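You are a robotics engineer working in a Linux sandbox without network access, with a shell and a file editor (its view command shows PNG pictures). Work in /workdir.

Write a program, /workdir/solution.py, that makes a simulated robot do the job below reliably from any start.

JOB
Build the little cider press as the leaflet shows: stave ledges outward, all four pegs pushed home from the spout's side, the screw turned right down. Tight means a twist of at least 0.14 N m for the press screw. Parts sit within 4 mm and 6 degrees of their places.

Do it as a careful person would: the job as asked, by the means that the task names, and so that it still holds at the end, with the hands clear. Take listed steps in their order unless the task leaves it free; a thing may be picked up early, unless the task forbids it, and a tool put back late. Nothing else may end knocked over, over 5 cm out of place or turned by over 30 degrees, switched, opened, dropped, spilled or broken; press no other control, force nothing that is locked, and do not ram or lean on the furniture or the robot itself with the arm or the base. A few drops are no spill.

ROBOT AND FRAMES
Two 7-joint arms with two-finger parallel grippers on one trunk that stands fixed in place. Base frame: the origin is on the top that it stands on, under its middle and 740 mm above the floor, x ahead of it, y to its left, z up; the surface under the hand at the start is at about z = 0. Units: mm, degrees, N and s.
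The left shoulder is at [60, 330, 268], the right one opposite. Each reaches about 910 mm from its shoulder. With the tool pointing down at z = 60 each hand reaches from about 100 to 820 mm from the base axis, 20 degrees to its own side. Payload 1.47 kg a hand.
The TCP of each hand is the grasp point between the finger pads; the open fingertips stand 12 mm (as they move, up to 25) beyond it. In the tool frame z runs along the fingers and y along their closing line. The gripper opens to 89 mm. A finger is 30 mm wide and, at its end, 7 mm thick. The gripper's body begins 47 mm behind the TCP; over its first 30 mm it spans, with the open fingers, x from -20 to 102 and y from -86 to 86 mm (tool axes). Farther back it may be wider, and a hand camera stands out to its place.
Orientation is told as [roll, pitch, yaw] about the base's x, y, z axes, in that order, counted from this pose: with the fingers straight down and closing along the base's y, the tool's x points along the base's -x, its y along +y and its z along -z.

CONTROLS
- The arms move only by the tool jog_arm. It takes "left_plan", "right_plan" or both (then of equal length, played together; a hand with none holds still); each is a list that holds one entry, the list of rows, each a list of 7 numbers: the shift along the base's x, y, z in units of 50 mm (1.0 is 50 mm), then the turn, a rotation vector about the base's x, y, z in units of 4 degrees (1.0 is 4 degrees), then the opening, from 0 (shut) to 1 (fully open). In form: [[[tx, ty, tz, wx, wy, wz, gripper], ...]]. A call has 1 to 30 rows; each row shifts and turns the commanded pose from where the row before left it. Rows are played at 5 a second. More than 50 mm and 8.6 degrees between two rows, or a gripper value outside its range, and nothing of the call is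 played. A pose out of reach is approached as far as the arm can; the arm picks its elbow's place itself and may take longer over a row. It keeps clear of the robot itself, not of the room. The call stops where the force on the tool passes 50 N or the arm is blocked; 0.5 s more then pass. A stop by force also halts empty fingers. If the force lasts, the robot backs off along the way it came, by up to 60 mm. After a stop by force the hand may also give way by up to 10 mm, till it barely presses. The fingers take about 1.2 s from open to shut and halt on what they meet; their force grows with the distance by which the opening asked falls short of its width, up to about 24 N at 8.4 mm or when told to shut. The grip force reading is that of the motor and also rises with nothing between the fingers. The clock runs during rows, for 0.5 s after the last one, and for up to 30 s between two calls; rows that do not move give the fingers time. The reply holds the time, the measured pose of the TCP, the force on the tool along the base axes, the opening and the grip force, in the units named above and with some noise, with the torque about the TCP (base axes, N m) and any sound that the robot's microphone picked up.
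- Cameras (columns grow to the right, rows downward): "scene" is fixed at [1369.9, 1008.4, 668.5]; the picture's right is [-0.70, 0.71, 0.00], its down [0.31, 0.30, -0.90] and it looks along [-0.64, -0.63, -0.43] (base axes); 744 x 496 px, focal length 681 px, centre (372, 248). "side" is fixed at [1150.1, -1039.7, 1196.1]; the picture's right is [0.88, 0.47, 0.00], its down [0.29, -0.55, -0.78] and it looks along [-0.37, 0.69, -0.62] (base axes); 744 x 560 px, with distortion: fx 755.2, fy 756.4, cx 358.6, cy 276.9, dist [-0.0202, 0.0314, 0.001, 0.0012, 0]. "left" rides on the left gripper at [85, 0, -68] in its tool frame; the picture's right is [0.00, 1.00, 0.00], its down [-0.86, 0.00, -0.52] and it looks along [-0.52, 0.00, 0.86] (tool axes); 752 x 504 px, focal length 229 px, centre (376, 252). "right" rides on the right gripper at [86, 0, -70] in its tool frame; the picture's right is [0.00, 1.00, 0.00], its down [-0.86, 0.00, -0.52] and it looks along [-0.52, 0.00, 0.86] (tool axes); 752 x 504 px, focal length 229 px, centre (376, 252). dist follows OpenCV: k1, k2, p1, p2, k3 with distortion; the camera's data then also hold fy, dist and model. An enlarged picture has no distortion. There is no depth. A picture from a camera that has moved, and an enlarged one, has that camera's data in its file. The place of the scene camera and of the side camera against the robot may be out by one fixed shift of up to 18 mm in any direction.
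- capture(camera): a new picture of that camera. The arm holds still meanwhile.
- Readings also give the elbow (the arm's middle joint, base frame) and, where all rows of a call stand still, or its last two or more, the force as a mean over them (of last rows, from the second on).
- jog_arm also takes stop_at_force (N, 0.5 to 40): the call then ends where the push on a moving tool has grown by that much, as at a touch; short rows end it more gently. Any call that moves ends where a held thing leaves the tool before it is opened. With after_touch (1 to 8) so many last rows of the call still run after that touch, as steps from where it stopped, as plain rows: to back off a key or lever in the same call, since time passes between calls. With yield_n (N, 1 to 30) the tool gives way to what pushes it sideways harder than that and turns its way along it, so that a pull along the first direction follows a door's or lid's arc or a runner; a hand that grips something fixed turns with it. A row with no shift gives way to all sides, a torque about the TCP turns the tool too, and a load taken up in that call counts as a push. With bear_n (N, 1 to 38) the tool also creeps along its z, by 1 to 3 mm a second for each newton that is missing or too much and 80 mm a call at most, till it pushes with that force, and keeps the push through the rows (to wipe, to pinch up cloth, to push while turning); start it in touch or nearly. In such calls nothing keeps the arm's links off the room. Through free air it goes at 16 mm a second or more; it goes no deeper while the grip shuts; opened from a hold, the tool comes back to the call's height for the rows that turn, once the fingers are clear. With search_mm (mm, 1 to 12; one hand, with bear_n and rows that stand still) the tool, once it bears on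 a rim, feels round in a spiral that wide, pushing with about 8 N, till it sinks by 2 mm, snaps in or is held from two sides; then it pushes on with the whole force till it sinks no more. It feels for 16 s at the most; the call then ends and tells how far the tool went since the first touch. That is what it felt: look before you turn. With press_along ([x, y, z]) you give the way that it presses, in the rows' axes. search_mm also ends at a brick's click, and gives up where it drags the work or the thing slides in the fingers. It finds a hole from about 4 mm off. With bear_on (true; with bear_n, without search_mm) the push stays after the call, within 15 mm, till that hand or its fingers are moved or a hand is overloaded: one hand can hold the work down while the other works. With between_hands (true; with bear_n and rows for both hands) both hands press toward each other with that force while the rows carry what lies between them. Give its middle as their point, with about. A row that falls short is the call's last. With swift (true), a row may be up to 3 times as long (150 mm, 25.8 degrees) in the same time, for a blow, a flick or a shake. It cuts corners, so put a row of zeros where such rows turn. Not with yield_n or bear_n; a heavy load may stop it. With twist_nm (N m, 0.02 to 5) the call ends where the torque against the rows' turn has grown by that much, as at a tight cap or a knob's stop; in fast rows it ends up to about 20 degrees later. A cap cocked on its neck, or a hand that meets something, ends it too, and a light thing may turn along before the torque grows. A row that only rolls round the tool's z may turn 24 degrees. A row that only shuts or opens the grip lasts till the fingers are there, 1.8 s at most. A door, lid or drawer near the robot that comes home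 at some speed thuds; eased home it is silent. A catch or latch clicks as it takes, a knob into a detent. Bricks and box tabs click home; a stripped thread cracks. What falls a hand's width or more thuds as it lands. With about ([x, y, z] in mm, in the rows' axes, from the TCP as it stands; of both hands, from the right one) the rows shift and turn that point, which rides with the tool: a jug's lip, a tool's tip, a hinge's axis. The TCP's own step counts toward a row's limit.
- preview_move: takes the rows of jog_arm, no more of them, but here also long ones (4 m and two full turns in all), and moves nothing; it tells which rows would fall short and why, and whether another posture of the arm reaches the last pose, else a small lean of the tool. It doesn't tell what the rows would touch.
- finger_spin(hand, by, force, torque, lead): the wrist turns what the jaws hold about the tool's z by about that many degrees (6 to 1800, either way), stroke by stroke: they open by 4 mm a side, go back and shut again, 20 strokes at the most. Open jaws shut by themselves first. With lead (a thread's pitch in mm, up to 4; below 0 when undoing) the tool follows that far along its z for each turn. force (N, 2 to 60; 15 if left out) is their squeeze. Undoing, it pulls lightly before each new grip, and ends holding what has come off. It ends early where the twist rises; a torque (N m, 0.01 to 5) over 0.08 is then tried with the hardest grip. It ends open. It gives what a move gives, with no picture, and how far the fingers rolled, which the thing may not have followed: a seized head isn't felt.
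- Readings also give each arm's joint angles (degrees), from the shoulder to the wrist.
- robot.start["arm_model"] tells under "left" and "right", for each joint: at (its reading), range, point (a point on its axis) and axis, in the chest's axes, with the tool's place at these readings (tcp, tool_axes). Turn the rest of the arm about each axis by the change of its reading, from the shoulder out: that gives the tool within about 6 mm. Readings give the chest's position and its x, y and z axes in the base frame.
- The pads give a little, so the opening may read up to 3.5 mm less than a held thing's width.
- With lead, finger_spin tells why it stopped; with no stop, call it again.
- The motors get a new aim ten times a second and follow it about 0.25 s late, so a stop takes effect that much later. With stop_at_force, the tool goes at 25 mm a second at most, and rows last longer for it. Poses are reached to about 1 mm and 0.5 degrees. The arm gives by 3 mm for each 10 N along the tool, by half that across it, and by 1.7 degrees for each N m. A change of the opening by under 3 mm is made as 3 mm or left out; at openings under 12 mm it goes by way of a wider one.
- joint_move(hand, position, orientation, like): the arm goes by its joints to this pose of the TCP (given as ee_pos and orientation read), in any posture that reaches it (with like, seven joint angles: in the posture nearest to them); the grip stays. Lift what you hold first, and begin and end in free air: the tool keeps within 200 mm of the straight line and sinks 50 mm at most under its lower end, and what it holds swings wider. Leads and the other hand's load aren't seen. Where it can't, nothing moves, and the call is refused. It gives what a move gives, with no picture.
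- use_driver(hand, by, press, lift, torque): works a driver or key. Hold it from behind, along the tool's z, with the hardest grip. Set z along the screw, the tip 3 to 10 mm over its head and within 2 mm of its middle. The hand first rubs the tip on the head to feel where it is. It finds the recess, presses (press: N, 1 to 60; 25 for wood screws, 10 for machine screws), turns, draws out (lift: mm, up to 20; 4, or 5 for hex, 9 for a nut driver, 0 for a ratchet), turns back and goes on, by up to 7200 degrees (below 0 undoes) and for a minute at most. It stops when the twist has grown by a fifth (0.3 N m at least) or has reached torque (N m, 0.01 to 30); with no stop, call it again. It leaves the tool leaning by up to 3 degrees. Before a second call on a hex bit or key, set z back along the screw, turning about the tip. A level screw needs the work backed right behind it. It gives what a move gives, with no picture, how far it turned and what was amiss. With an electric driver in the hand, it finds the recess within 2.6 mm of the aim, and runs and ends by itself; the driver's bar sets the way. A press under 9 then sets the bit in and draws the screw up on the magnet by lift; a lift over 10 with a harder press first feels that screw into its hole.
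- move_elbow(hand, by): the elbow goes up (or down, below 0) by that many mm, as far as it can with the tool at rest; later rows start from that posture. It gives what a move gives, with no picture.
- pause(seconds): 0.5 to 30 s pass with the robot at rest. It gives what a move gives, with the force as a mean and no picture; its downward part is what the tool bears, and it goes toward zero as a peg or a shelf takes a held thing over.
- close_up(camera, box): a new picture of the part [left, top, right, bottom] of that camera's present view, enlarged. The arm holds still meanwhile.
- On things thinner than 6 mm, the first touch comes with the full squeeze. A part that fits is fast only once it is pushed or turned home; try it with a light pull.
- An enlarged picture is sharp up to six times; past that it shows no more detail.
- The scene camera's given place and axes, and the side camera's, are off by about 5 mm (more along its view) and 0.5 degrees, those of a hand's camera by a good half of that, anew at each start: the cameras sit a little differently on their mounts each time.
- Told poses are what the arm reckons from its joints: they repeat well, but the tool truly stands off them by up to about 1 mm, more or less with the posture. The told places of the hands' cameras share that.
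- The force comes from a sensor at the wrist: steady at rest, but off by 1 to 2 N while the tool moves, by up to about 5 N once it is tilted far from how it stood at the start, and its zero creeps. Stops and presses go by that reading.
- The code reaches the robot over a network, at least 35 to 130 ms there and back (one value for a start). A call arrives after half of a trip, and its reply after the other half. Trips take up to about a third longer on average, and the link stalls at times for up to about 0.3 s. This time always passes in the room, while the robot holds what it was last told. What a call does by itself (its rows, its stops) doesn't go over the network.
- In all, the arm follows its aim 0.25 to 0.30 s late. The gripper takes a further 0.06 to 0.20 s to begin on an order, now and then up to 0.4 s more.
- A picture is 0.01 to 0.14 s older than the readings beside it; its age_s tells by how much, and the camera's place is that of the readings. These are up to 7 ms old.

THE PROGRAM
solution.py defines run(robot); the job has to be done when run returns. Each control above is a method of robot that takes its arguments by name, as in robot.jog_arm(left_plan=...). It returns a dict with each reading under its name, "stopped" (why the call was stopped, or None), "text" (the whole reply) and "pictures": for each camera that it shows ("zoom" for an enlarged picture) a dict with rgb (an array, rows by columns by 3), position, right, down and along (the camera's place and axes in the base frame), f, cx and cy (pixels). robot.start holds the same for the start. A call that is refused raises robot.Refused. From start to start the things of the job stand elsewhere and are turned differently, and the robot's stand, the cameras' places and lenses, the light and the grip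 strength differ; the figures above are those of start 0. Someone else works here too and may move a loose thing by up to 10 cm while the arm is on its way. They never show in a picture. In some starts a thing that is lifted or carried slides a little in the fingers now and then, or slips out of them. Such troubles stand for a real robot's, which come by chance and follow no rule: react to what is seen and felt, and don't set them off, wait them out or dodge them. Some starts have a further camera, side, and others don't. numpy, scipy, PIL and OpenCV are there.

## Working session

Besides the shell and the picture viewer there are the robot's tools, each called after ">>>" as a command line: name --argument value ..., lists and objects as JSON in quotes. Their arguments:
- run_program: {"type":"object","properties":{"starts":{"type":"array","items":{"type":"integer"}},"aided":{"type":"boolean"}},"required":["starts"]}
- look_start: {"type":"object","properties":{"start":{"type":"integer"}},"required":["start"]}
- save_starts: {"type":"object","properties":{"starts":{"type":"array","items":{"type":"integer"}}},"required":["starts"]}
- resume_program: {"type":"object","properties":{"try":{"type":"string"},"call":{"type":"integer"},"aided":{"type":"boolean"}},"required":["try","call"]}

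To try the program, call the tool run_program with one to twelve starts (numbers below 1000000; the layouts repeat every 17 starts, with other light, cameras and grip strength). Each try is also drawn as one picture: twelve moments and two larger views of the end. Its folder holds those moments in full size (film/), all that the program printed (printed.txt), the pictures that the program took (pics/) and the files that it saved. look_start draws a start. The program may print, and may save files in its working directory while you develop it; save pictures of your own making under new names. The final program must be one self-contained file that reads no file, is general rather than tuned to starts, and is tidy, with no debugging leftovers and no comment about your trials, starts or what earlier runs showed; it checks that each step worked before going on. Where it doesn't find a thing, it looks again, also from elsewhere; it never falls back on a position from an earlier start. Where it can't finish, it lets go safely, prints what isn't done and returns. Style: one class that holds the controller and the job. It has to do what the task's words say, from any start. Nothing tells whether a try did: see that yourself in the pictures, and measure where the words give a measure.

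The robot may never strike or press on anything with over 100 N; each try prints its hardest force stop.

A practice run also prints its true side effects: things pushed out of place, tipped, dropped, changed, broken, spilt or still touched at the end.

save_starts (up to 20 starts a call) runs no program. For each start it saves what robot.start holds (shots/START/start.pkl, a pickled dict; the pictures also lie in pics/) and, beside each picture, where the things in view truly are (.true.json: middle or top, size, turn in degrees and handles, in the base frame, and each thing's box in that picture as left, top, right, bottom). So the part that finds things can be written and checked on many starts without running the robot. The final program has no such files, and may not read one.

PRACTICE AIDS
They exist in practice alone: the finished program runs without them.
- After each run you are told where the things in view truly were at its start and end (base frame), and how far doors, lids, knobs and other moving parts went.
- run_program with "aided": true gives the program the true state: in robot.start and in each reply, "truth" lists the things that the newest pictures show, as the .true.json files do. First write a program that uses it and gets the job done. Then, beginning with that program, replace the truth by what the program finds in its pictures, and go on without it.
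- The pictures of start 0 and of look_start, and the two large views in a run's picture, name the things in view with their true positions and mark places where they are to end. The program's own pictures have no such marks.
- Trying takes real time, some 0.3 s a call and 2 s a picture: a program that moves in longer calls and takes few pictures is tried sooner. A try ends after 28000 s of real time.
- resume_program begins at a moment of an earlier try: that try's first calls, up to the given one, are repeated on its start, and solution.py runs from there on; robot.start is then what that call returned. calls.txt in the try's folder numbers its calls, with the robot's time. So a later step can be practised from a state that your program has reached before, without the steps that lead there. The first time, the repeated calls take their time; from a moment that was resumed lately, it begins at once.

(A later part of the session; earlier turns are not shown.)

```bash
cd /workdir && sed -n 1,450p src/e_job.py
```

```text
# ----------------------------------------------------------------------------- the job

def square(part):
    """Spins a peg or a tipped plate, which looks the same either way, so that its x points down."""
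    if part.name in ("peg", "plate") and part.pose[2, 2] < 0.99:
        part.pose = part.pose @ turn(heading(-part.pose[2, :2]) * Z)


def upright_on_table(pose):
    return shift(pose[:3, 3] * [1, 1, 0]) @ turn(heading(pose[:3, 0]) * Z)


def close(pose, other, distance, angle):
    return (np.linalg.norm(pose[:3, 3] - other[:3, 3]) < distance
            and np.linalg.norm(turn_between(pose, other)) < angle)


def make_seat(name, pose, entry, clear, host="bed", way=-Z, short=0, beyond=4, feel=(0 * X,)):
    """Where a part belongs, in the frame of its host, and how it gets there.

    The part travels along way. It is clear of everything at the distance clear and enters at
    the distance entry; it is let go short of its place by short. feel lists sideways offsets,
    in the part's axes, to try where it does not enter.
    """
    return SimpleNamespace(name=name, pose=pose, entry=entry, clear=clear, host=host, way=way, short=short,
                           beyond=beyond, feel=feel)


def peg_seats(host, height):
    return [make_seat("peg", shift([x, -24, height]) @ turn(-90 * X) @ turn(90 * Z), 54, 70, host, Y, 18, 0,
                      [0 * X, *(1.5 * level(a) for a in (0, 180, 90, 270))]) for x in (-118, 118)]


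def round_about(radii):
    return [0 * X, *(r * level(a) for r in radii for a in (0, 180, 90, 270, 45, 225, 135, 315))]


STEPS = {
    "staves": [make_seat("stave", turn(36 * k * Z) @ shift([52, 0, 54]), 14, 106,
                         feel=[y * Y for y in (0, 0.6, -0.6, 1.2, -1.2, 1.8, -1.8)]) for k in range(10)],
    "hoop": [make_seat("hoop", shift(134 * Z), 16, 40, feel=round_about([2]))],
    "pressing plate": [make_seat("plate", shift(68 * Z), 82, 105, feel=round_about([2]))],
    "uprights": [make_seat("upright", shift([x, 0, 22]), 28, 70, feel=round_about([0.6, 1.2]))
                 for x in (-118, 118)],
    "lower pegs": peg_seats("bed", 35),
    "crossbeam": [make_seat("beam", shift(196 * Z), 28, 50, feel=round_about([2]))],
    "upper pegs": peg_seats("beam", 15),
    "screw": [make_seat("screw", shift(80 * Z), 64, 85, "beam", short=15.5, feel=round_about([2]))],
}
COUNTS = {"plate": 1, "beam": 1, "upright": 2, "stave": 10, "hoop": 1, "screw": 1, "peg": 4}
WEIGHTS = {"plate": 1.8, "beam": 4, "upright": 1.8, "stave": 0.4, "hoop": 2, "screw": 2.6, "peg": 0.3}
PARKS = {"left": pointing_down([330, 520, 380], 200), "right": pointing_down([350, -480, 360], 150)}
LOOKOUTS = [("left", [480, 220, 450]), ("left", [560, 480, 450]), ("left", [320, 500, 450]),
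            ("right", [460, -130, 450]), ("right", [660, -130, 430]), ("right", [290, -50, 550])]
SEARCH_SPOTS = [(520, 220), (620, 480), (380, 500), (520, -130), (700, 130), (330, 230), (700, -120), (450, -330),
                (540, 720), (280, 740), (330, -60)]
HELD_SLACK = np.array([0.35, 0.2, 1, 0.3, 0.3, 0.3])
HOST_SLACK = np.array([2, 2, 0.7, 0.03, 0.03, 1.5])
SCENE_SLACK = np.array([2, 2, 0.3, 0.01, 0.01, 0.01])
SPARE_GAP = 8
TIGHT_TWIST = 0.28
PATIENCE = 14


class PressBuilder:
    """Drives the two arms and builds the press."""

    def __init__(self, robot):
        self.robot, self.reading = robot, robot.start
        self.arms = {hand: make_arm(robot.start, hand) for hand in PARKS}
        for arm, other in itertools.permutations(self.arms.values()):
            arm.body = body_around(arm, other, PARKS[other.hand])
        self.scene = make_view(robot.start["pictures"]["scene"], "scene")
        self.parts, self.doubts, self.unsearched = [], [], []
        self.surveyed, self.setbacks, self.most_home = False, 0, 0
        self.clutter, self.table = np.zeros((0, 3)), np.zeros((0, 3))
        self.rng = np.random.default_rng(0)

    # ---------------------------------------------------------------------- moving

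    def tool(self, arm):
        return pose_of(self.reading, arm.hand)

    def held(self, arm):
        return [part for part in self.parts if part.hand == arm.hand]

    def play(self, arm, rows, end, **options):
        """Plays rows that lead to the pose end; tells whether the tool got there unhindered."""
        for first in range(0, len(rows), 30):
            self.reading = self.robot.jog_arm(**{arm.hand + "_plan": [rows[first:first + 30]]}, **options)
            if self.reading["stopped"]:
                break
        return self.arrived(arm, end)

    def arrived(self, arm, end):
        tool = self.tool(arm)
        there = (not self.reading["stopped"] and np.linalg.norm(tool[:3, 3] - end[:3, 3]) < 5
                 and np.linalg.norm(turn_between(tool, end)) < 3)
        arm.aim, arm.parked = end if there else tool, False
        if arm.gap == 0 and self.held(arm) and self.reading[arm.hand + "_finger_gap"] < 3:
            raise RuntimeError(f"the {self.held(arm)[0].name} slipped out of the {arm.hand} hand")
        return there

    def jog(self, arm, *legs, **options):
        """Goes straight through legs, each (pose, mm a row), and settles there."""
        rows, at = [], arm.aim
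        for pose, step in legs:
            rows, at = rows + rows_through(at, [pose], arm.gap, step), pose
        return self.play(arm, rows + rows_through(at, [at, at], arm.gap, 1), at, **options)

    def move(self, arm, pose, step=45, **options):
        if not self.jog(arm, (pose, step), **options):
            raise RuntimeError(f"the {arm.hand} arm was held up on its way")

    def set_gap(self, arm, gap):
        arm.gap = min(gap, FULL_GAP)
        self.play(arm, rows_through(arm.aim, [arm.aim] * 3, arm.gap, 1), arm.aim)

    def obstacles(self, *skipped):
        """The known parts as points, and those with all else that was seen as a tree."""
        points = np.concatenate([np.zeros((0, 3))] + [
            carry(part.pose, part.shape.cloud[::2]) for part in self.parts
            if not part.hand and not any(part is other for other in skipped)])
        return points, cKDTree(np.r_[points, self.clutter], balanced_tree=False)

    def room(self, arm, tool, tree):
        """The distance from the gripper and what it holds to everything else."""
        gap = self.reading[arm.hand + "_finger_gap"]
        room = min(gripper_clearance(tool, gap, tree.data, 2), lowest_point(tool, gap))
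        for part in self.held(arm):
            points = carry(tool @ part.pose, part.shape.cloud[::12])
            room = min(room, points[:, 2].min(), tree.query(points, distance_upper_bound=40)[0].min(),
                       arm.body.query(points)[0].min() - BODY_RADIUS)
        return room

    def within_reach(self, arm, pose, height):
        """The pose lifted to at least that height, and drawn in if the arm needs it."""
        inwards = -level(heading(pose[:3, 3] - arm.points[0]))
        for back in range(0, 121, 20):
            lifted = shift(max(height - pose[2, 3], 0) * Z + back * inwards) @ pose
            if postures(arm, [lifted]):
                return lifted
        return pose

    def routes(self, arm, poses):
        """Yields ever higher ways to the first pose, in a posture that also reaches the others.

        A way is (the least room on it, the pose to rise to, the pose to sink from, its joint angles).
        """
        tree, now = self.obstacles()[1], np.array(self.reading[arm.hand + "_joint angles"])
        for height in (0, *range(120, 481, 30)):
            up, over = (self.within_reach(arm, pose, height) for pose in (arm.aim, poses[0]))
            first, last = solve_joints(arm, up, now), postures(arm, [over, *poses])
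            if last is None:
                continue
            angles = np.linspace(now if first is None else first, last[0], 25)
            room = min(min(self.room(arm, joints_at(arm, a)[0], tree), link_clearance(arm, a, tree) + 10)
                       for a in angles)
            for end, top in ((arm.aim, up), (poses[0], over)):
                rooms = [self.room(arm, between(end, top, share), tree) for share in np.linspace(0, 1, 8)]
                if min(rooms) < min(rooms[0] - 2, 8):
                    room = min(room, *rooms)
            yield room, up, over, last[0]

    def swing(self, arm, poses):
        """Goes over the obstacles to the first of the poses; tells whether there was a way."""
        routes = []
        for route in self.routes(arm, poses):
            routes.append(route)
            if route[0] > 18:
                break
        room, up, over, angles = max(routes, key=lambda route: route[0], default=(0, None, None, None))
        if room < 4:
            return False
        if np.linalg.norm(up - arm.aim) > 1:
            self.move(arm, up)
        try:
            self.reading = self.robot.joint_move(
                hand=arm.hand, position=over[:3, 3].tolist(), like=angles.tolist(),
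                orientation=Rotation.from_matrix((over @ DOWN)[:3, :3]).as_euler("xyz", degrees=True).tolist())
        except self.robot.Refused:
            return False
        return self.arrived(arm, over) and self.jog(arm, (poses[0], 20))

    def travel(self, arm, *poses):
        """Parks the other arm and goes to the first of the poses, if need be by way of a high pose."""
        for other in self.arms.values():
            if other is not arm and not other.parked and poses[0] is not PARKS[arm.hand]:
                self.travel(other, PARKS[other.hand])
                other.parked = True
        if self.swing(arm, poses):
            return
        outwards = heading(poses[0][:3, 3] + arm.aim[:3, 3] - 2 * arm.points[0])
        high = pointing_down(arm.points[0] + 400 * level(outwards) + 210 * Z, outwards + 180)
        if not (self.swing(arm, [high]) and self.swing(arm, poses)):
            arm.shunned.append(poses[-1])
            raise RuntimeError(f"there is no free way for the {arm.hand} arm")

    # --------------------------------------------------------------------- looking

    def zoom(self, camera, frame, mount):
        """An enlarged picture of that part of a camera's view."""
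        reply = self.robot.close_up(camera=camera, box=[int(v) for v in frame])
        return make_view(reply["pictures"]["zoom"], camera, mount=mount)

    def picture(self, arm, frame):
        view = self.zoom(arm.hand, frame, arm.mount)
        view.tools = {arm.hand: view.told @ inverse(arm.camera)}
        return view

    def look(self, arm, points, border=10):
        """The hand camera's picture of the points."""
        camera = SimpleNamespace(pose=self.tool(arm) @ arm.camera @ arm.mount, lens=arm.lens)
        return self.picture(arm, framing(camera, arm.size, points, border))

    def look_from_afar(self, points, border):
        """The scene camera's picture of the points."""
        frame = framing(self.scene, np.array(self.scene.image.shape[1::-1]), points, border)
        view = self.zoom("scene", frame, inverse(self.scene.told) @ self.scene.pose)
        view.tools = {hand: self.tool(arm) for hand, arm in self.arms.items()}
        return view

    def views_from_afar(self, points, guides, others):
        """The scene camera's picture of the points, lined up on the guides; none if they do not show."""
        if not guides:
            return []
        view = self.look_from_afar(np.r_[points, [middle(guide) for guide in guides]], 30)
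        fit([view], [(guides, np.zeros(6))], (3, 2, 1.5, 1, 0.7, 0.5), others, [([view], SCENE_SLACK)])
        return [view] if min(support(guide, [view], others) for guide in guides) > 0.3 else []

    def blockers(self, arm):
        """All that can hide something from the arm's camera: the parts and its own fingers."""
        gap = self.reading[arm.hand + "_finger_gap"]
        fingers = [make_part("finger", shift([0, side * gap / 2, fingertip(gap)]), shape)
                   for side, shape in FINGERS.items()]
        for finger in fingers:
            finger.hand = arm.hand
        return fingers + [part for part in self.parts if part.hand in (None, arm.hand)]

    def scan(self, arm, position):
        """Five pictures from above, taken in a cross, and the points that they show."""
        centre = pointing_down([0, 0, 0], 180, 12)
        centre = shift(position - carry(centre, arm.camera[:3, 3])) @ centre
        poses = [shift(30 * way) @ centre for way in (0 * X, X, Y, -X, -Y)]
        self.travel(arm, *poses)
        views = []
        for pose in poses:
            if views:
                self.move(arm, pose)
            views.append(self.picture(arm, (176, 16, 576, 284)))
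        return make_scan(views)

    def take_in(self, scans):
        """Notes the bare table and the things other than parts that the scans show."""
        for scan in scans:
            self.clutter, self.table = (points[~in_frame(scan.view, *project(scan.view, points), 60)]
                                        for points in (self.clutter, self.table))
        for scan in scans:
            other = scan.sure & unexplained(scan, [part for part in self.parts if not part.hand], 6)
            points = scan.points[other & scan.edge & (scan.points[..., 2] > 6)]
            crowded = cKDTree(points).query_ball_point(points, 6, return_length=True) > 6
            self.clutter = np.r_[self.clutter, points[crowded]]
            self.table = np.r_[self.table, scan.points[other & (abs(scan.points[..., 2]) < 3)][::5]]

    def calibrate(self, arm, views, bed):
        """Finds how the hand camera sits on its mount, from views of the bed with the hand turned."""
        towards_arm = level(heading(arm.points[0] - bed.pose[:3, 3]))
        distance = np.linalg.norm((arm.points[0] - bed.pose[:3, 3])[:2])
        spot = bed.pose[:3, 3] + max(distance - 570, 0) * towards_arm + 270 * Z
        for yaw in heading(towards_arm) + np.array([-110, -55, 0, 55, 110]):
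            self.travel(arm, pointing_down(spot, yaw))
            views = views + [self.look(arm, carry(bed.pose, bed.shape.points))]
        trials = []
        for along, across in ((0, 0), (5, 0), (-5, 0), (0, 3), (0, -3)):
            trial = make_part("bed", bed.pose)
            for view in views:
                view.pose = view.told @ arm.mount @ shift([0, across, along])
            fit(views, [([trial], [5, 5, 0, 0, 0, 3])], (4, 3, 3, 2, 1.5, 1, 0.7, 0.5, 0.4, 0.3),
                cameras=[(views, [3, 3, 3, 0.4, 0.4, 0.4])])
            trials.append((support(trial, views), trial.pose, inverse(views[0].told) @ views[0].pose))
            if trials[-1][0] > 0.68:
                break
        _, bed.pose, arm.mount = max(trials, key=lambda trial: trial[0])
        for view in views:
            view.pose = view.told @ arm.mount

    def calibrate_scene(self, bed):
        """Finds where the scene camera truly stands, from its picture of the bed."""
        view, trials = self.look_from_afar(carry(bed.pose, bed.shape.points), 40), []
        for across, down in itertools.product(range(-35, 36, 7), repeat=2):
            view.pose = view.told @ shift([across, down, 0])
            fit([view], [([bed], np.zeros(6))], (4, 3, 2, 1.5, 1, 0.7, 0.5, 0.4),
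                cameras=[([view], [10, 10, 12, 0.4, 0.4, 0.5])])
            trials.append((evidence(bed, [view]), view.pose))
        self.scene.pose = max(trials, key=lambda trial: trial[0])[1]

    def survey(self):
        """Finds the bed, calibrates both hand cameras on it and finds the loose parts."""
        for arm in self.arms.values():
            self.move(arm, shift(max(350 - arm.aim[2, 3], 0) * Z) @ arm.aim)
        for hand, position in LOOKOUTS:
            arm = self.arms[hand]
            first = self.scan(arm, position)
            lift = shift(level_scan(first) * Z)
            for view in first.views:
                view.pose = lift @ view.pose
            self.parts = find([first], "bed", 1, [], self.rng)
            if self.parts:
                break
        else:
            raise RuntimeError("the press bed was not found")
        bed = self.parts[0]
        bed.pose = upright_on_table(bed.pose)
        self.take_in([first])
        arm.mount = inverse(first.view.told) @ first.view.pose
        self.calibrate(arm, first.views, bed)
        scans, calibrated = [make_scan(first.views)], [hand]
        for hand, spot in LOOKOUTS:
            if hand not in calibrated:
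                self.calibrate(self.arms[hand], [], bed)
                calibrated.append(hand)
            if spot is not position:
                scans.append(self.scan(self.arms[hand], spot))
        self.calibrate_scene(bed)
        for name, count in COUNTS.items():
            self.parts += find(scans, name, count, self.parts, self.rng)
        self.take_in(scans)
        self.surveyed = True

    # -------------------------------------------------------------------- planning

    def host_of(self, seat):
        return next((part for part in self.parts if part.name == seat.host), None)

    def seated(self, seat, back=0.0, twin=np.eye(4)):
        """The pose of a part that is that far short of its seat."""
        frame = self.host_of(seat).pose if seat.host else np.eye(4)
        return frame @ shift(-back * seat.way) @ seat.pose @ twin

    def shortfall(self, part, seat):
        """How far short of the seat the part is; infinite where it is not in line with it."""
        home = self.seated(seat)
        way, offset = home[:3, 3] - self.seated(seat, 1)[:3, 3], carry(home, part.shape.middle) - middle(part)
        if part.name in ("peg", "plate", "screw"):
            askew = angle_between(part.pose[:3, 2], home[:3, 2])
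        else:
            askew = min(np.linalg.norm(turn_between(part.pose, home @ twin)) for twin in KINDS[part.name].twins)
        return offset @ way if askew < 5.5 and np.linalg.norm(np.cross(offset, way)) < 3.5 else np.inf

    def enrol(self, part, seat):
        """Notes whether the part is in the seat; a peg or the screw may still have to be driven home."""
        short = self.shortfall(part, seat)
        inside = -3.5 < short < (seat.entry - 20 if seat.short else 3.5)
        part.seat, part.home = seat if inside else None, inside and (part.home or not seat.short)
        if inside:
            spin = heading((inverse(self.seated(seat)) @ part.pose)[:3, 0]) if part.name == "screw" else 0
            part.pose = self.seated(seat, short if seat.short else 0, turn(spin * Z))
        return inside

    def effort(self, arm, poses, gaps, points, tree):
        """What it costs to bring the gripper to the poses in turn; infinite where it cannot."""
        cost, failures = 0.0, sum(any(close(pose, bad, 50, 20) for pose in poses) for bad in arm.shunned)
        for tool, gap in zip(poses, gaps):
            room = min(gripper_clearance(tool, gap, points), lowest_point(tool, gap))
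            if room < 0.3 or gripper_clearance(tool, gap, self.clutter, 25) < -1:
                return np.inf
            cost = max(cost, 0.3 * (4 - room), 0.8 * (3 - gripper_clearance(tool, gap, self.clutter, 3)))
        angles = postures(arm, poses)
        if angles is None or failures > 1 or min(link_clearance(arm, a, tree) for a in angles) < 5:
            return np.inf
        margin, folding = np.min([angles - arm.limits[0], arm.limits[1] - angles]), np.max(angles, axis=0)[3]
        return cost + 0.1 * max(20 - margin, 0) + 0.3 * max(folding - 135, 0) + 6 * failures

    def pick_effort(self, arm, part, grip, points, tree):
        tool = part.pose @ grip.pose
        if lowest_point(tool, grip.width) < cloud(part)[:, 2].min() + 1:
            return np.inf
        poses = [tool @ shift(-back * Z) for back in (80, 50, 20, 0)] + [shift(45 * Z) @ tool]
        return self.effort(arm, poses, [grip.width + SPARE_GAP] * 4 + [grip.width], points, tree)

    def place_effort(self, arm, seat, twin, grip, points, tree):
        tools = [self.seated(seat, back, twin) @ grip.pose for back in (seat.clear, seat.entry, seat.short)]
        cost = self.effort(arm, tools + [tools[-1], tools[-1] @ shift(-50 * Z)],
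                           [grip.width] * 3 + [grip.width + 8] * 2, points, tree)
        if np.isfinite(cost):
            eye, entry = carry(tools[1], arm.camera[:3, 3]), self.seated(seat, seat.entry - 3)[:3, 3]
            cost += 0.3 * (tree.query(np.linspace(entry, eye, 12)[2:])[0].min() < 4)
        return cost

    def plans(self, part, seats):
        """Yields ways to bring the part to one of the seats, best first; early seats are preferred."""
        points, tree = self.obstacles(part)
        order, queue = itertools.count(), []

        def offer(cost, **choice):
            if np.isfinite(cost):
                heapq.heappush(queue, (cost, next(order), choice))

        for arm in self.arms.values():
            if part.hand == arm.hand:
                width = self.reading[arm.hand + "_finger_gap"]
                offer(0, arm=arm, grip=SimpleNamespace(pose=inverse(part.pose), width=width))
            elif not part.hand:
                for grip in GRIPS[part.name]:
                    missed = sum(close(grip.pose, miss, 5, 8) for miss in part.misses)
                    offer(grip.cost + 3 * arm.parked + 4 * missed, arm=arm, grip=grip)
        while queue:
            cost, _, choice = heapq.heappop(queue)
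            if "checked" in choice:
                yield SimpleNamespace(cost=cost, **choice)
            elif "seat" in choice:
                offer(cost + self.place_effort(points=points, tree=tree, **choice), checked=True, **choice)
            else:
                cost += 0 if part.hand else self.pick_effort(part=part, points=points, tree=tree, **choice)
                for rank, seat in enumerate(seats):
                    for twin in KINDS[part.name].twins if seat.host else [np.eye(4)]:
                        offer(cost + 0.5 * rank ** 0.7, seat=seat, twin=twin, **choice)

    def spare_seats(self, part):
        """Places on the bare table where the part can be put down, the handiest first."""
        taken = cKDTree(self.obstacles(part)[1].data[:, :2])
        bare = cKDTree(self.table[:, :2])
        here = self.arms[part.hand].aim[:3, 3] if part.hand else middle(part)
        spots = np.mgrid[220:700:30, -500:800:30].reshape(2, -1).T
        for arm in self.arms.values():
            spots = spots[np.linalg.norm(spots - arm.points[0, :2], axis=1) > 200 + part.shape.radius]
        margins = np.array([level(a)[:2] * 35 for a in range(0, 360, 45)])
        seats = []
        for rest in KINDS[part.name].aside:
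            found = []
            for yaw in range(0, 360, 45):
                pose = turn(yaw * Z) @ rest @ shift(-part.shape.middle)
                corners = carry(pose, part.shape.cloud)
                outline = corners[::len(corners) // 40, :2]
                room = taken.query(spots[:, None] + outline, distance_upper_bound=70)[0].min(1).clip(0, 70)
                rim = (outline[::4, None] + margins).reshape(-1, 2)
                on_table = (bare.query(spots[:, None] + rim, distance_upper_bound=25)[0] < 25).all(1)
                cost = np.linalg.norm(spots - here[:2], axis=1) / 4 - 2 * room
                usable = np.nonzero(on_table & (room > 20))[0]
                for arm in self.arms.values():
                    near = usable[np.linalg.norm(spots[usable] - arm.points[0, :2], axis=1) < 640]
                    for k in near[np.argsort(cost[near])][:9:4]:
                        found.append((cost[k], shift([*spots[k], -corners[:, 2].min()]) @ pose))
            seats += [make_seat(part.name, pose, 0, 40, None) for _, pose in sorted(found, key=lambda f: f[0])]
        return seats

    def plan_aside(self, part, seats):
        """A way to put the part down, if possible such that it can go on to one of the seats."""
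```

```bash
cd /workdir && sed -n 451,887p src/e_job.py
```

```text
        others, fallback, tried = [other for other in self.parts if other is not part], None, []
        for choice in self.plans(part, self.spare_seats(part)):
            if any(choice.seat is seat for seat in tried):
                continue
            tried.append(choice.seat)
            fallback = fallback or choice
            everything, self.parts = self.parts, others
            onward = next(self.plans(make_part(part.name, choice.seat.pose), seats), None)
            self.parts = everything
            if onward or not seats:
                return choice
            if len(tried) == 25:
                break
        return fallback

    # -------------------------------------------------------------------- handling

    def lose(self, part):
        """Forgets a part that is not where it was, and notes where to begin looking for it."""
        place = self.arms[part.hand].aim[:3, 3] if part.hand else middle(part)
        spots = sorted((np.array([*spot, 0.0]) for spot in SEARCH_SPOTS), key=lambda s: np.linalg.norm(s - place))
        self.unsearched = [place, *(self.unsearched or spots)]
        self.parts = [other for other in self.parts if other is not part]

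    def note_miss(self, part, grip):
        """Remembers a grip that failed; after several, the part is sought anew."""
        part.misses.append(grip.pose)
        if len(part.misses) > 3:
            self.lose(part)

    def inspect(self, arm, part, grip):
        """Measures a loose part from two places, and ends facing it with the fingers open."""
        tree, views = self.obstacles()[1], []
        front = part.pose @ grip.pose @ shift(-50 * Z)
        for offset in ([-60, 45, -25], [-60, -45, -25], [-75, 0, -25], [0, 60, 0], [0, -60, 0], [0, 0, -30]):
            aside = front @ shift(offset)
            room = min(self.room(arm, aside, tree), self.room(arm, between(aside, front, 0.5), tree) + 8)
            if room > 15 and postures(arm, [aside, aside, front, part.pose @ grip.pose]):
                break
        arm.gap = min(grip.width + SPARE_GAP, FULL_GAP)
        self.travel(arm, aside, front, part.pose @ grip.pose)
        views.append(self.look(arm, cloud(part)))
        self.move(arm, front, 20)
        views.append(self.look(arm, cloud(part)))
        if measure(part, views, self.blockers(arm), self.rng) < 0.53:
            self.doubts.append(middle(part))
            self.lose(part)
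            raise RuntimeError(f"the {part.name} is not where it was")

    def take(self, part, planner):
        """Looks at the part, plans again where that shows it otherwise, and lifts it."""
        for _ in range(3):
            square(part)
            choice, expected = planner(), part.pose
            if not choice:
                self.doubts.append(middle(part))
                self.lose(part)
                raise RuntimeError(f"the {part.name} cannot be gripped")
            self.inspect(choice.arm, part, choice.grip)
            square(part)
            if close(expected @ choice.grip.pose, part.pose @ choice.grip.pose, 6, 8):
                break
        else:
            raise RuntimeError(f"the {part.name} could not be measured")
        arm, tool = choice.arm, part.pose @ choice.grip.pose
        self.move(arm, tool @ shift(-45 * Z))
        landed = self.jog(arm, (tool, 5), stop_at_force=5)
        error = carry(inverse(self.tool(arm)), tool[:3, 3])
        if landed:
            self.set_gap(arm, 0)
        if not -4 < self.reading[arm.hand + "_finger_gap"] - choice.grip.width < 1.5 or not landed:
            self.withdraw(arm, choice.grip.width + SPARE_GAP)
            self.note_miss(part, choice.grip)
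            raise RuntimeError(f"the fingers did not close on the {part.name}")
        part.pose = part.gripped = shift(error * [1, 0, 1]) @ inverse(choice.grip.pose)
        part.hand = arm.hand
        if not self.lift(arm, part):
            self.jog(arm, (tool, 3), stop_at_force=4)
            self.let_go(arm, part)
            self.note_miss(part, choice.grip)
            raise RuntimeError(f"the {part.name} is caught")
        return choice

    def lift(self, arm, part):
        """Lifts the gripped part in stages; tells whether it weighs no more than it should."""
        start, idle, weight = arm.aim, self.reading[arm.hand + "_ft_force"][2], WEIGHTS[part.name]
        return all(self.jog(arm, (shift(height * Z) @ start, step), stop_at_force=weight + 6)
                   and idle - self.reading[arm.hand + "_ft_force"][2] < weight + 2.5
                   for height, step in ((8, 2), (45, 5)))

    def withdraw(self, arm, gap):
        self.set_gap(arm, gap)
        self.jog(arm, (arm.aim @ shift(-10 * Z), 5), (arm.aim @ shift(-50 * Z), 20))

    def let_go(self, arm, part):
        part.pose, part.hand = self.tool(arm) @ part.pose, None
        self.withdraw(arm, self.reading[arm.hand + "_finger_gap"] + 9)

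    def measure_guides(self, arm, guides, views):
        """Measures the parts that the held part goes into; the rest of the press follows them."""
        if not guides:
            return
        before, others = guides[0].pose, self.blockers(arm)
        fit(views, [(guides, HOST_SLACK)], (3, 2, 1.5, 1, 0.7, 0.5, 0.4, 0.3), others)
        self.follow(guides, before)
        if min(support(guide, views, others) for guide in guides) < 0.4:
            self.survey_again(self.parts[0].pose[:3, 3])
            raise RuntimeError(f"the {guides[0].name} is not where it was")

    def measure_held(self, arm, part, guides):
        """Measures how far the held part has slid down, or has turned, since it was gripped."""
        others = [other for other in self.blockers(arm) if other is not part]
        points, sinking = self.tool(arm) @ part.pose, self.tool(arm)[2, :3] * [-1, 0, -1]
        points = carry(points, part.shape.cloud)
        views, best = [self.look(arm, points, 25), *self.views_from_afar(points, guides, [part, *others])], -1
        for widest in (0, 24, 72):
            poses = [shift(slide * sinking) @ turn(angle * Y, 14 * Z) @ part.gripped
                     for angle in range(-widest, widest + 1, 4) for slide in range(0, 16, 5 if widest else 3)]
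            rival = changed(part)
            seen = best_of(rival, poses, HELD_SLACK * (5 if widest else 1), views, others, (3, 2, 1.5, 1, 0.7, 0.5))
            if seen > best + 0.07:
                part.pose, best = rival.pose, seen
            if support(part, views[:1], others) > 0.52:
                break
        fit(views[:1], [([part], HELD_SLACK * [1, 1, 0, 1, 1, 1])], (1, 0.7, 0.5, 0.4, 0.3), others)

    def follow(self, measured, before):
        """Moves the parts built so far along with those of them that were measured anew."""
        motion = measured[0].pose @ inverse(before)
        for part in self.parts:
            if (part.seat or part.name == "bed") and not any(part is other for other in measured):
                part.pose = motion @ part.pose

    def guides_of(self, seat):
        """The parts that lead a part into that seat."""
        return [part for part in self.parts if part.name == ("upright" if seat.name == "beam" else seat.host)]

    def insert(self, arm, part, seat, twin):
        """Brings the held part into its seat, looking at both before each try."""
        guides, place = self.guides_of(seat), lambda back: self.seated(seat, back, twin)
        holding = lambda back: place(back) @ inverse(part.pose)
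        way, peek = place(0)[:3, 3] - place(1)[:3, 3], np.eye(4)
        lead = carry(place(0), part.shape.cloud) @ way
        tip = part.shape.cloud[lead > lead.max() - 2].mean(0)
        if part.name == "beam":
            across = place(0)[:3, 1] * np.sign(place(0)[:3, 1] @ (arm.points[0] - place(0)[:3, 3]))
            peek = shift(110 * across + 10 * Z)
        self.travel(arm, peek @ holding(seat.clear), holding(seat.clear), holding(seat.short))
        for offset in seat.feel:
            views = [self.look(arm, carry(guide.pose, guide.shape.points)) for guide in guides]
            self.measure_guides(arm, guides, views)
            self.measure_held(arm, part, guides)
            if not close(arm.aim, holding(seat.clear), 3, 3):
                self.move(arm, holding(seat.clear), 10)
            if self.jog(arm, (holding(seat.entry + 6), 5), stop_at_force=4):
                near = self.look(arm, carry(self.tool(arm) @ part.pose, part.shape.cloud), 25)
                self.measure_guides(arm, guides, [*views, near])
                if self.enter(arm, part, seat, twin @ shift(offset), tip):
                    return
            if not self.jog(arm, (shift(-10 * way) @ arm.aim, 3), (shift(-8 * way) @ holding(seat.clear), 8),
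                            stop_at_force=9):
                return
            self.move(arm, peek @ holding(seat.clear), 20)
        raise RuntimeError(f"the {part.name} did not go into its place")

    def enter(self, arm, part, seat, twin, tip):
        """Lines the held part up just before its seat and pushes it in gently; tells whether it went in."""
        place = lambda back: self.seated(seat, back, twin)
        way, poised = place(0)[:3, 3] - place(1)[:3, 3], place(seat.entry + 3.5)
        steered = lambda: shift(carry(poised, tip) - carry(self.tool(arm) @ part.pose, tip)) @ arm.aim
        self.jog(arm, (steered(), 2), stop_at_force=4)
        aim = between(arm.aim, steered(), 0.7)
        legs = [(seat.entry + 2, 2), (seat.entry - 4, 1), (seat.short + 3, 4), (seat.short - seat.beyond, 1)]
        self.jog(arm, *((shift((seat.entry + 3.5 - back) * way) @ aim, step)
                        for back, step in legs[2 * (seat.entry == 0):]), stop_at_force=4)
        return (carry(place(seat.short), tip) - carry(self.tool(arm) @ part.pose, tip)) @ way < 6

    def push_home(self, peg):
        """Pushes a peg fully in with the edge of the shut fingers."""
        points, tree = self.obstacles(peg)
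        home, choices = self.seated(peg.seat), []
        way, end = home[:3, 2], carry(home, -20 * Z)
        for arm, tilt, roll in itertools.product(self.arms.values(), (25, 35, 45, 15), (0, 90, -90, 180)):
            tool = pointing_down(0 * Z, heading(way), -tilt) @ turn(roll * Z)
            edge = np.round(unit(way @ tool[:3, :2])) * [15, 7.2]
            tool = shift(end - carry(tool, [*edge, fingertip(0) - 1.5])) @ tool
            poses = [shift(z * Z - back * way) @ tool for back, z in ((42, 40), (42, 0), (0, 0))]
            cost = self.effort(arm, poses, [45, 0, 0], points, tree) + 0.05 * tilt + 3 * arm.parked + (roll != 0)
            choices.append((cost, arm, poses))
        cost, arm, (above, before, last) = min(choices, key=lambda choice: choice[0])
        if not np.isfinite(cost):
            raise RuntimeError("the peg's head cannot be reached")
        self.travel(arm, above, before, last)
        self.set_gap(arm, 0)
        self.move(arm, before, 5, stop_at_force=4)
        self.jog(arm, (shift(-5 * way) @ last, 3), (shift(4 * way) @ last, 1), stop_at_force=4)
        peg.pose = shift(max((last[:3, 3] - self.tool(arm)[:3, 3]) @ way - 2, 0) * -way) @ home
        self.jog(arm, (shift(-10 * way) @ arm.aim, 10), (above, 30))
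        self.set_gap(arm, 45)
        return arm

    def grip_screw(self, arm, screw):
        """Takes the flats of the hub from above, with the wrist wound back; returns the idle torque."""
        hub = lambda spin, lift=0: screw.pose @ pointing_down((fingertip(24) - 20 + lift) * Z, spin)
        spin = max((-15, 165), key=lambda spin: roll_left(arm, hub(spin)))
        arm.gap = 40
        self.travel(arm, hub(spin, 40), hub(spin))
        if not self.sits(arm, screw, screw.seat):
            raise RuntimeError("the screw is not in the nut")
        self.move(arm, hub(spin, 35))
        self.move(arm, hub(spin), 5, stop_at_force=5)
        idle = self.reading[arm.hand + "_ft_torque"][2]
        self.set_gap(arm, 0)
        if not 19 < self.reading[arm.hand + "_finger_gap"] < 25.5:
            self.withdraw(arm, 40)
            raise RuntimeError("the fingers did not close on the screw")
        return idle

    def turn_down(self, screw):
        """Turns the screw down by half turns until it bears, then by small steps until it is tight."""
        arm = min(self.arms.values(), key=lambda arm: np.linalg.norm(arm.points[0] - middle(screw)) + 100 * arm.parked)
        bears = False
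        for _ in range(24):
            idle, start, twist = self.grip_screw(arm, screw), self.tool(arm), 0
            for _ in range(20 * bears):
                self.jog(arm, (arm.aim @ turn(2 * Z), 1))
                twist = self.reading[arm.hand + "_ft_torque"][2] - idle
                if twist > TIGHT_TWIST:
                    break
            if not bears:
                row = rows_through(start, [start @ turn(min(roll_left(arm, start), 180) / 30 * Z)], 0, 1)
                self.play(arm, 30 * row, start, bear_n=3, twist_nm=0.12)
            bears = bool(self.reading["stopped"]) or twist > 0.12
            screw.pose = self.tool(arm) @ inverse(start) @ screw.pose
            self.withdraw(arm, 40)
            if twist > TIGHT_TWIST:
                return arm
        raise RuntimeError("the screw does not get tight")

    def sits(self, arm, part, seat):
        """Looks at a part that was let go, and tells whether it is in that seat."""
        others = self.blockers(arm)
        views = [self.look(arm, cloud(part), 20)]
        if part.name != "screw":
            views += self.views_from_afar(cloud(part), self.guides_of(seat), others)
        slack = np.array([1, 1, 3, 1.5, 1.5, 0 if part.name in ("peg", "plate") else 2])
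        poses = [part.pose @ turn(lag * Z) for lag in ((0, -8, 8, 16) if part.name == "screw" else (0,))]
        poses += [shift(carry(self.seated(seat, back), part.shape.middle) - middle(part)) @ part.pose
                  for back in np.linspace(seat.short, seat.entry, 4)]
        best_of(part, poses, slack, views, others, (2.5, 2, 1.5, 1, 0.7, 0.5, 0.4))
        if support(part, views[:1], others) < 0.3:
            self.lose(part)
            return False
        return not seat.host or self.enrol(part, seat)

    def put(self, choice, part):
        """Brings the held part to the chosen seat, lets go and checks that it sits there."""
        self.insert(choice.arm, part, choice.seat, choice.twin)
        self.let_go(choice.arm, part)
        if not self.sits(choice.arm, part, choice.seat):
            raise RuntimeError(f"the {part.name} does not sit in its place")

    def finish(self, part):
        """Drives a peg or the screw home and checks that it is."""
        arm = self.push_home(part) if part.name == "peg" else self.turn_down(part)
        part.home = self.sits(arm, part, part.seat) and self.shortfall(part, part.seat) < 3
        if not part.home:
            raise RuntimeError(f"the {part.name} is not home")

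    def set_aside(self, part, seats):
        planner = lambda: self.plan_aside(part, seats)
        choice = planner() if part.hand else self.take(part, planner)
        if not choice:
            raise RuntimeError(f"there is no room for the {part.name}")
        self.put(choice, part)

    # -------------------------------------------------------------------- building

    def next_seats(self):
        """The empty seats of the first unfinished step."""
        free = ([seat for seat in seats if not any(part.seat is seat for part in self.parts)] for seats in STEPS.values())
        return next(filter(None, free), [])

    def free_seats(self, name):
        """The empty seats of the first unfinished step for that kind of part."""
        for seats in STEPS.values():
            free = [seat for seat in seats if not any(part.seat is seat for part in self.parts)]
            if free and seats[0].name == name:
                return free if self.host_of(free[0]).seat or free[0].host == "bed" else []
        return []

    def add_part(self, seats):
        """Adds one part to the press, or does what has to come before that."""
        name, bed = seats[0].name, self.parts[0]
        loose = [part for part in self.parts if part is not bed and not part.seat]
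        start = self.arms["left"].points[0] if name == "stave" else bed.pose[:3, 3]
        part = max((part for part in loose if part.name == name), key=lambda part: (
            covers(part, bed), -len(part.misses), np.linalg.norm(middle(part) - start)))
        for below in (bed, part):
            for other in loose:
                if other is not part and covers(other, below):
                    return self.set_aside(other, self.free_seats(other.name))
        first = heading(self.arms["right"].points[0] - bed.pose[:3, 3]) - 90
        seats = sorted(seats, key=lambda seat: (heading(self.seated(seat)[:3, 3] - bed.pose[:3, 3]) - first) % 360)
        square(part)
        planner = lambda: next(self.plans(part, seats), None)
        if planner():
            self.put(self.take(part, planner), part)
        else:
            self.set_aside(part, seats)

    def missing_parts(self):
        return {name: lack for name, count in COUNTS.items()
                if (lack := count - sum(part.name == name for part in self.parts))}

    def survey_again(self, spot):
        """Scans the table around a spot, brings the known parts up to date and finds lost ones."""
        arm = min(self.arms.values(), key=lambda arm: np.linalg.norm(spot - arm.points[0]) + 120 * arm.parked
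                  - 1000 * bool(self.held(arm)))
        way = (spot - arm.points[0]) * [1, 1, 0]
        position = arm.points[0] * [1, 1, 0] + unit(way) * np.clip(np.linalg.norm(way) - 70, 330, 580)
        scan = self.scan(arm, position + max(400, self.obstacles()[0][:, 2].max() + 190) * Z)
        scan.new = np.isinf(cKDTree(self.clutter).query(scan.points, distance_upper_bound=8)[0])
        scan.ceiling = max(scan.ceiling, *(cloud(part)[:, 2].max() + 10
                                           for part in self.parts if part.seat or part.name == "bed"))
        for part in [part for part in self.parts if not part.hand]:
            self.check_in(scan, part, self.blockers(arm))
        for name in self.missing_parts():
            self.find_seated(scan, name, self.blockers(arm))
        for name, count in self.missing_parts().items():
            known = [part for part in self.parts if not part.hand]
            self.parts += find([scan], name, count, known, self.rng, self.doubts)
        self.take_in([scan])

    def check_in(self, scan, part, others):
        """Measures a known part anew if the scan should show it, and forgets it if it is gone."""
        facing = visible_edges(part.shape, carry(inverse(part.pose), scan.view.pose[:3, 3]))
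        if len(edges_in(scan.view, part, others)[0]) < 0.6 * len(facing):
            return
        before = part.pose
        seen = best_of(part, [before], slack_of(part, 0.7), scan.views, others, (3, 2, 1.5, 1, 0.7, 0.5))
        if part.name == "bed":
            if seen < 0.45:
                part.pose = next((found.pose for found in find([scan], "bed", 1, [], self.rng)), before)
            part.pose = upright_on_table(part.pose)
            self.follow([part], before)
        elif seen < 0.3:
            self.lose(part)
        elif part.seat:
            self.enrol(part, part.seat)

    def find_seated(self, scan, name, others):
        """Takes note of lost parts that the scan shows in, or just before, seats thought to be empty."""
        for seat in self.free_seats(name):
            part = make_part(name, self.seated(seat))
            poses = [self.seated(seat, back, turn(spin * Z)) for back in {0, seat.short, seat.entry}
                     for spin in (range(0, 180, 12) if name == "screw" else [0])]
            seen = best_of(part, poses, slack_of(part, 0.5), scan.views, others, (3, 2, 1.5, 1, 0.7, 0.5))
            solid = likeness(scan, scan.sure | True, part.shape, part.pose[None], 400)[0] > 0.7
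            if seen > 0.5 and solid and name in self.missing_parts():
                self.enrol(part, seat)
                self.parts.append(part)

    def search(self, name):
        """Looks for a lost part, first where it was last known and then all over the table."""
        self.unsearched = self.unsearched or [np.array([*spot, 0.0]) for spot in SEARCH_SPOTS]
        while name in self.missing_parts():
            if not self.unsearched:
                self.setbacks += PATIENCE // 3
                raise RuntimeError(f"a {name} was not found")
            self.survey_again(self.unsearched.pop(0))

    def attempt(self, action, *arguments):
        """Does the action; after a setback, reports it and sorts out what the hands still hold."""
        try:
            action(*arguments)
        except (RuntimeError, self.robot.Refused) as problem:
            print(f"Setback: {problem}.")
            self.setbacks += 1
            for arm in self.arms.values():
                if self.held(arm) and self.reading[arm.hand + "_finger_gap"] < 3:
                    self.lose(self.held(arm)[0])
                    self.set_gap(arm, 30)

    def undone(self):
        """The steps of the leaflet that are not finished."""
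        return [step for step, seats in STEPS.items()
                if not all(any(part.seat is seat and part.home for part in self.parts) for seat in seats)]

    def work(self):
        """Does the next thing that is to be done."""
        held = next((part for part in self.parts if part.hand), None)
        entered = next((part for part in self.parts if part.seat and not part.home), None)
        seats = self.next_seats()
        if held:
            choice = next(self.plans(held, [seat for seat in seats if seat.name == held.name]), None)
            if choice:
                self.put(choice, held)
            else:
                self.set_aside(held, self.free_seats(held.name))
        elif entered:
            self.finish(entered)
        elif seats[0].name in self.missing_parts():
            self.search(seats[0].name)
        else:
            self.add_part(seats)

    def lower_held(self, arm, part):
        """Lowers the held part until it touches something, and lets go."""
        self.jog(arm, (shift(-arm.aim[2, 3] * Z) @ arm.aim, 10), stop_at_force=4)
        self.let_go(arm, part)

    def clear_hands(self):
        """Puts down what is still held and takes both arms away from the press."""
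        for arm in self.arms.values():
            for part in self.held(arm):
                self.attempt(self.set_aside, part, [])
            for part in self.held(arm):
                self.attempt(self.lower_held, arm, part)
        for arm in self.arms.values():
            if not arm.parked:
                self.attempt(self.travel, arm, PARKS[arm.hand])

    def build(self):
        """Works until the press is built, or until setbacks follow each other without progress."""
        while self.undone() and self.setbacks < PATIENCE:
            self.attempt(self.work if self.surveyed else self.survey)
            home = sum(part.home for part in self.parts)
            if home > self.most_home:
                self.most_home, self.setbacks = home, 0
                self.unsearched = self.unsearched if self.missing_parts() else []
        self.clear_hands()
        print(f"Not done: {', '.join(self.undone())}." if self.undone() else "The press is built.")


def run(robot):
    PressBuilder(robot).build()
```

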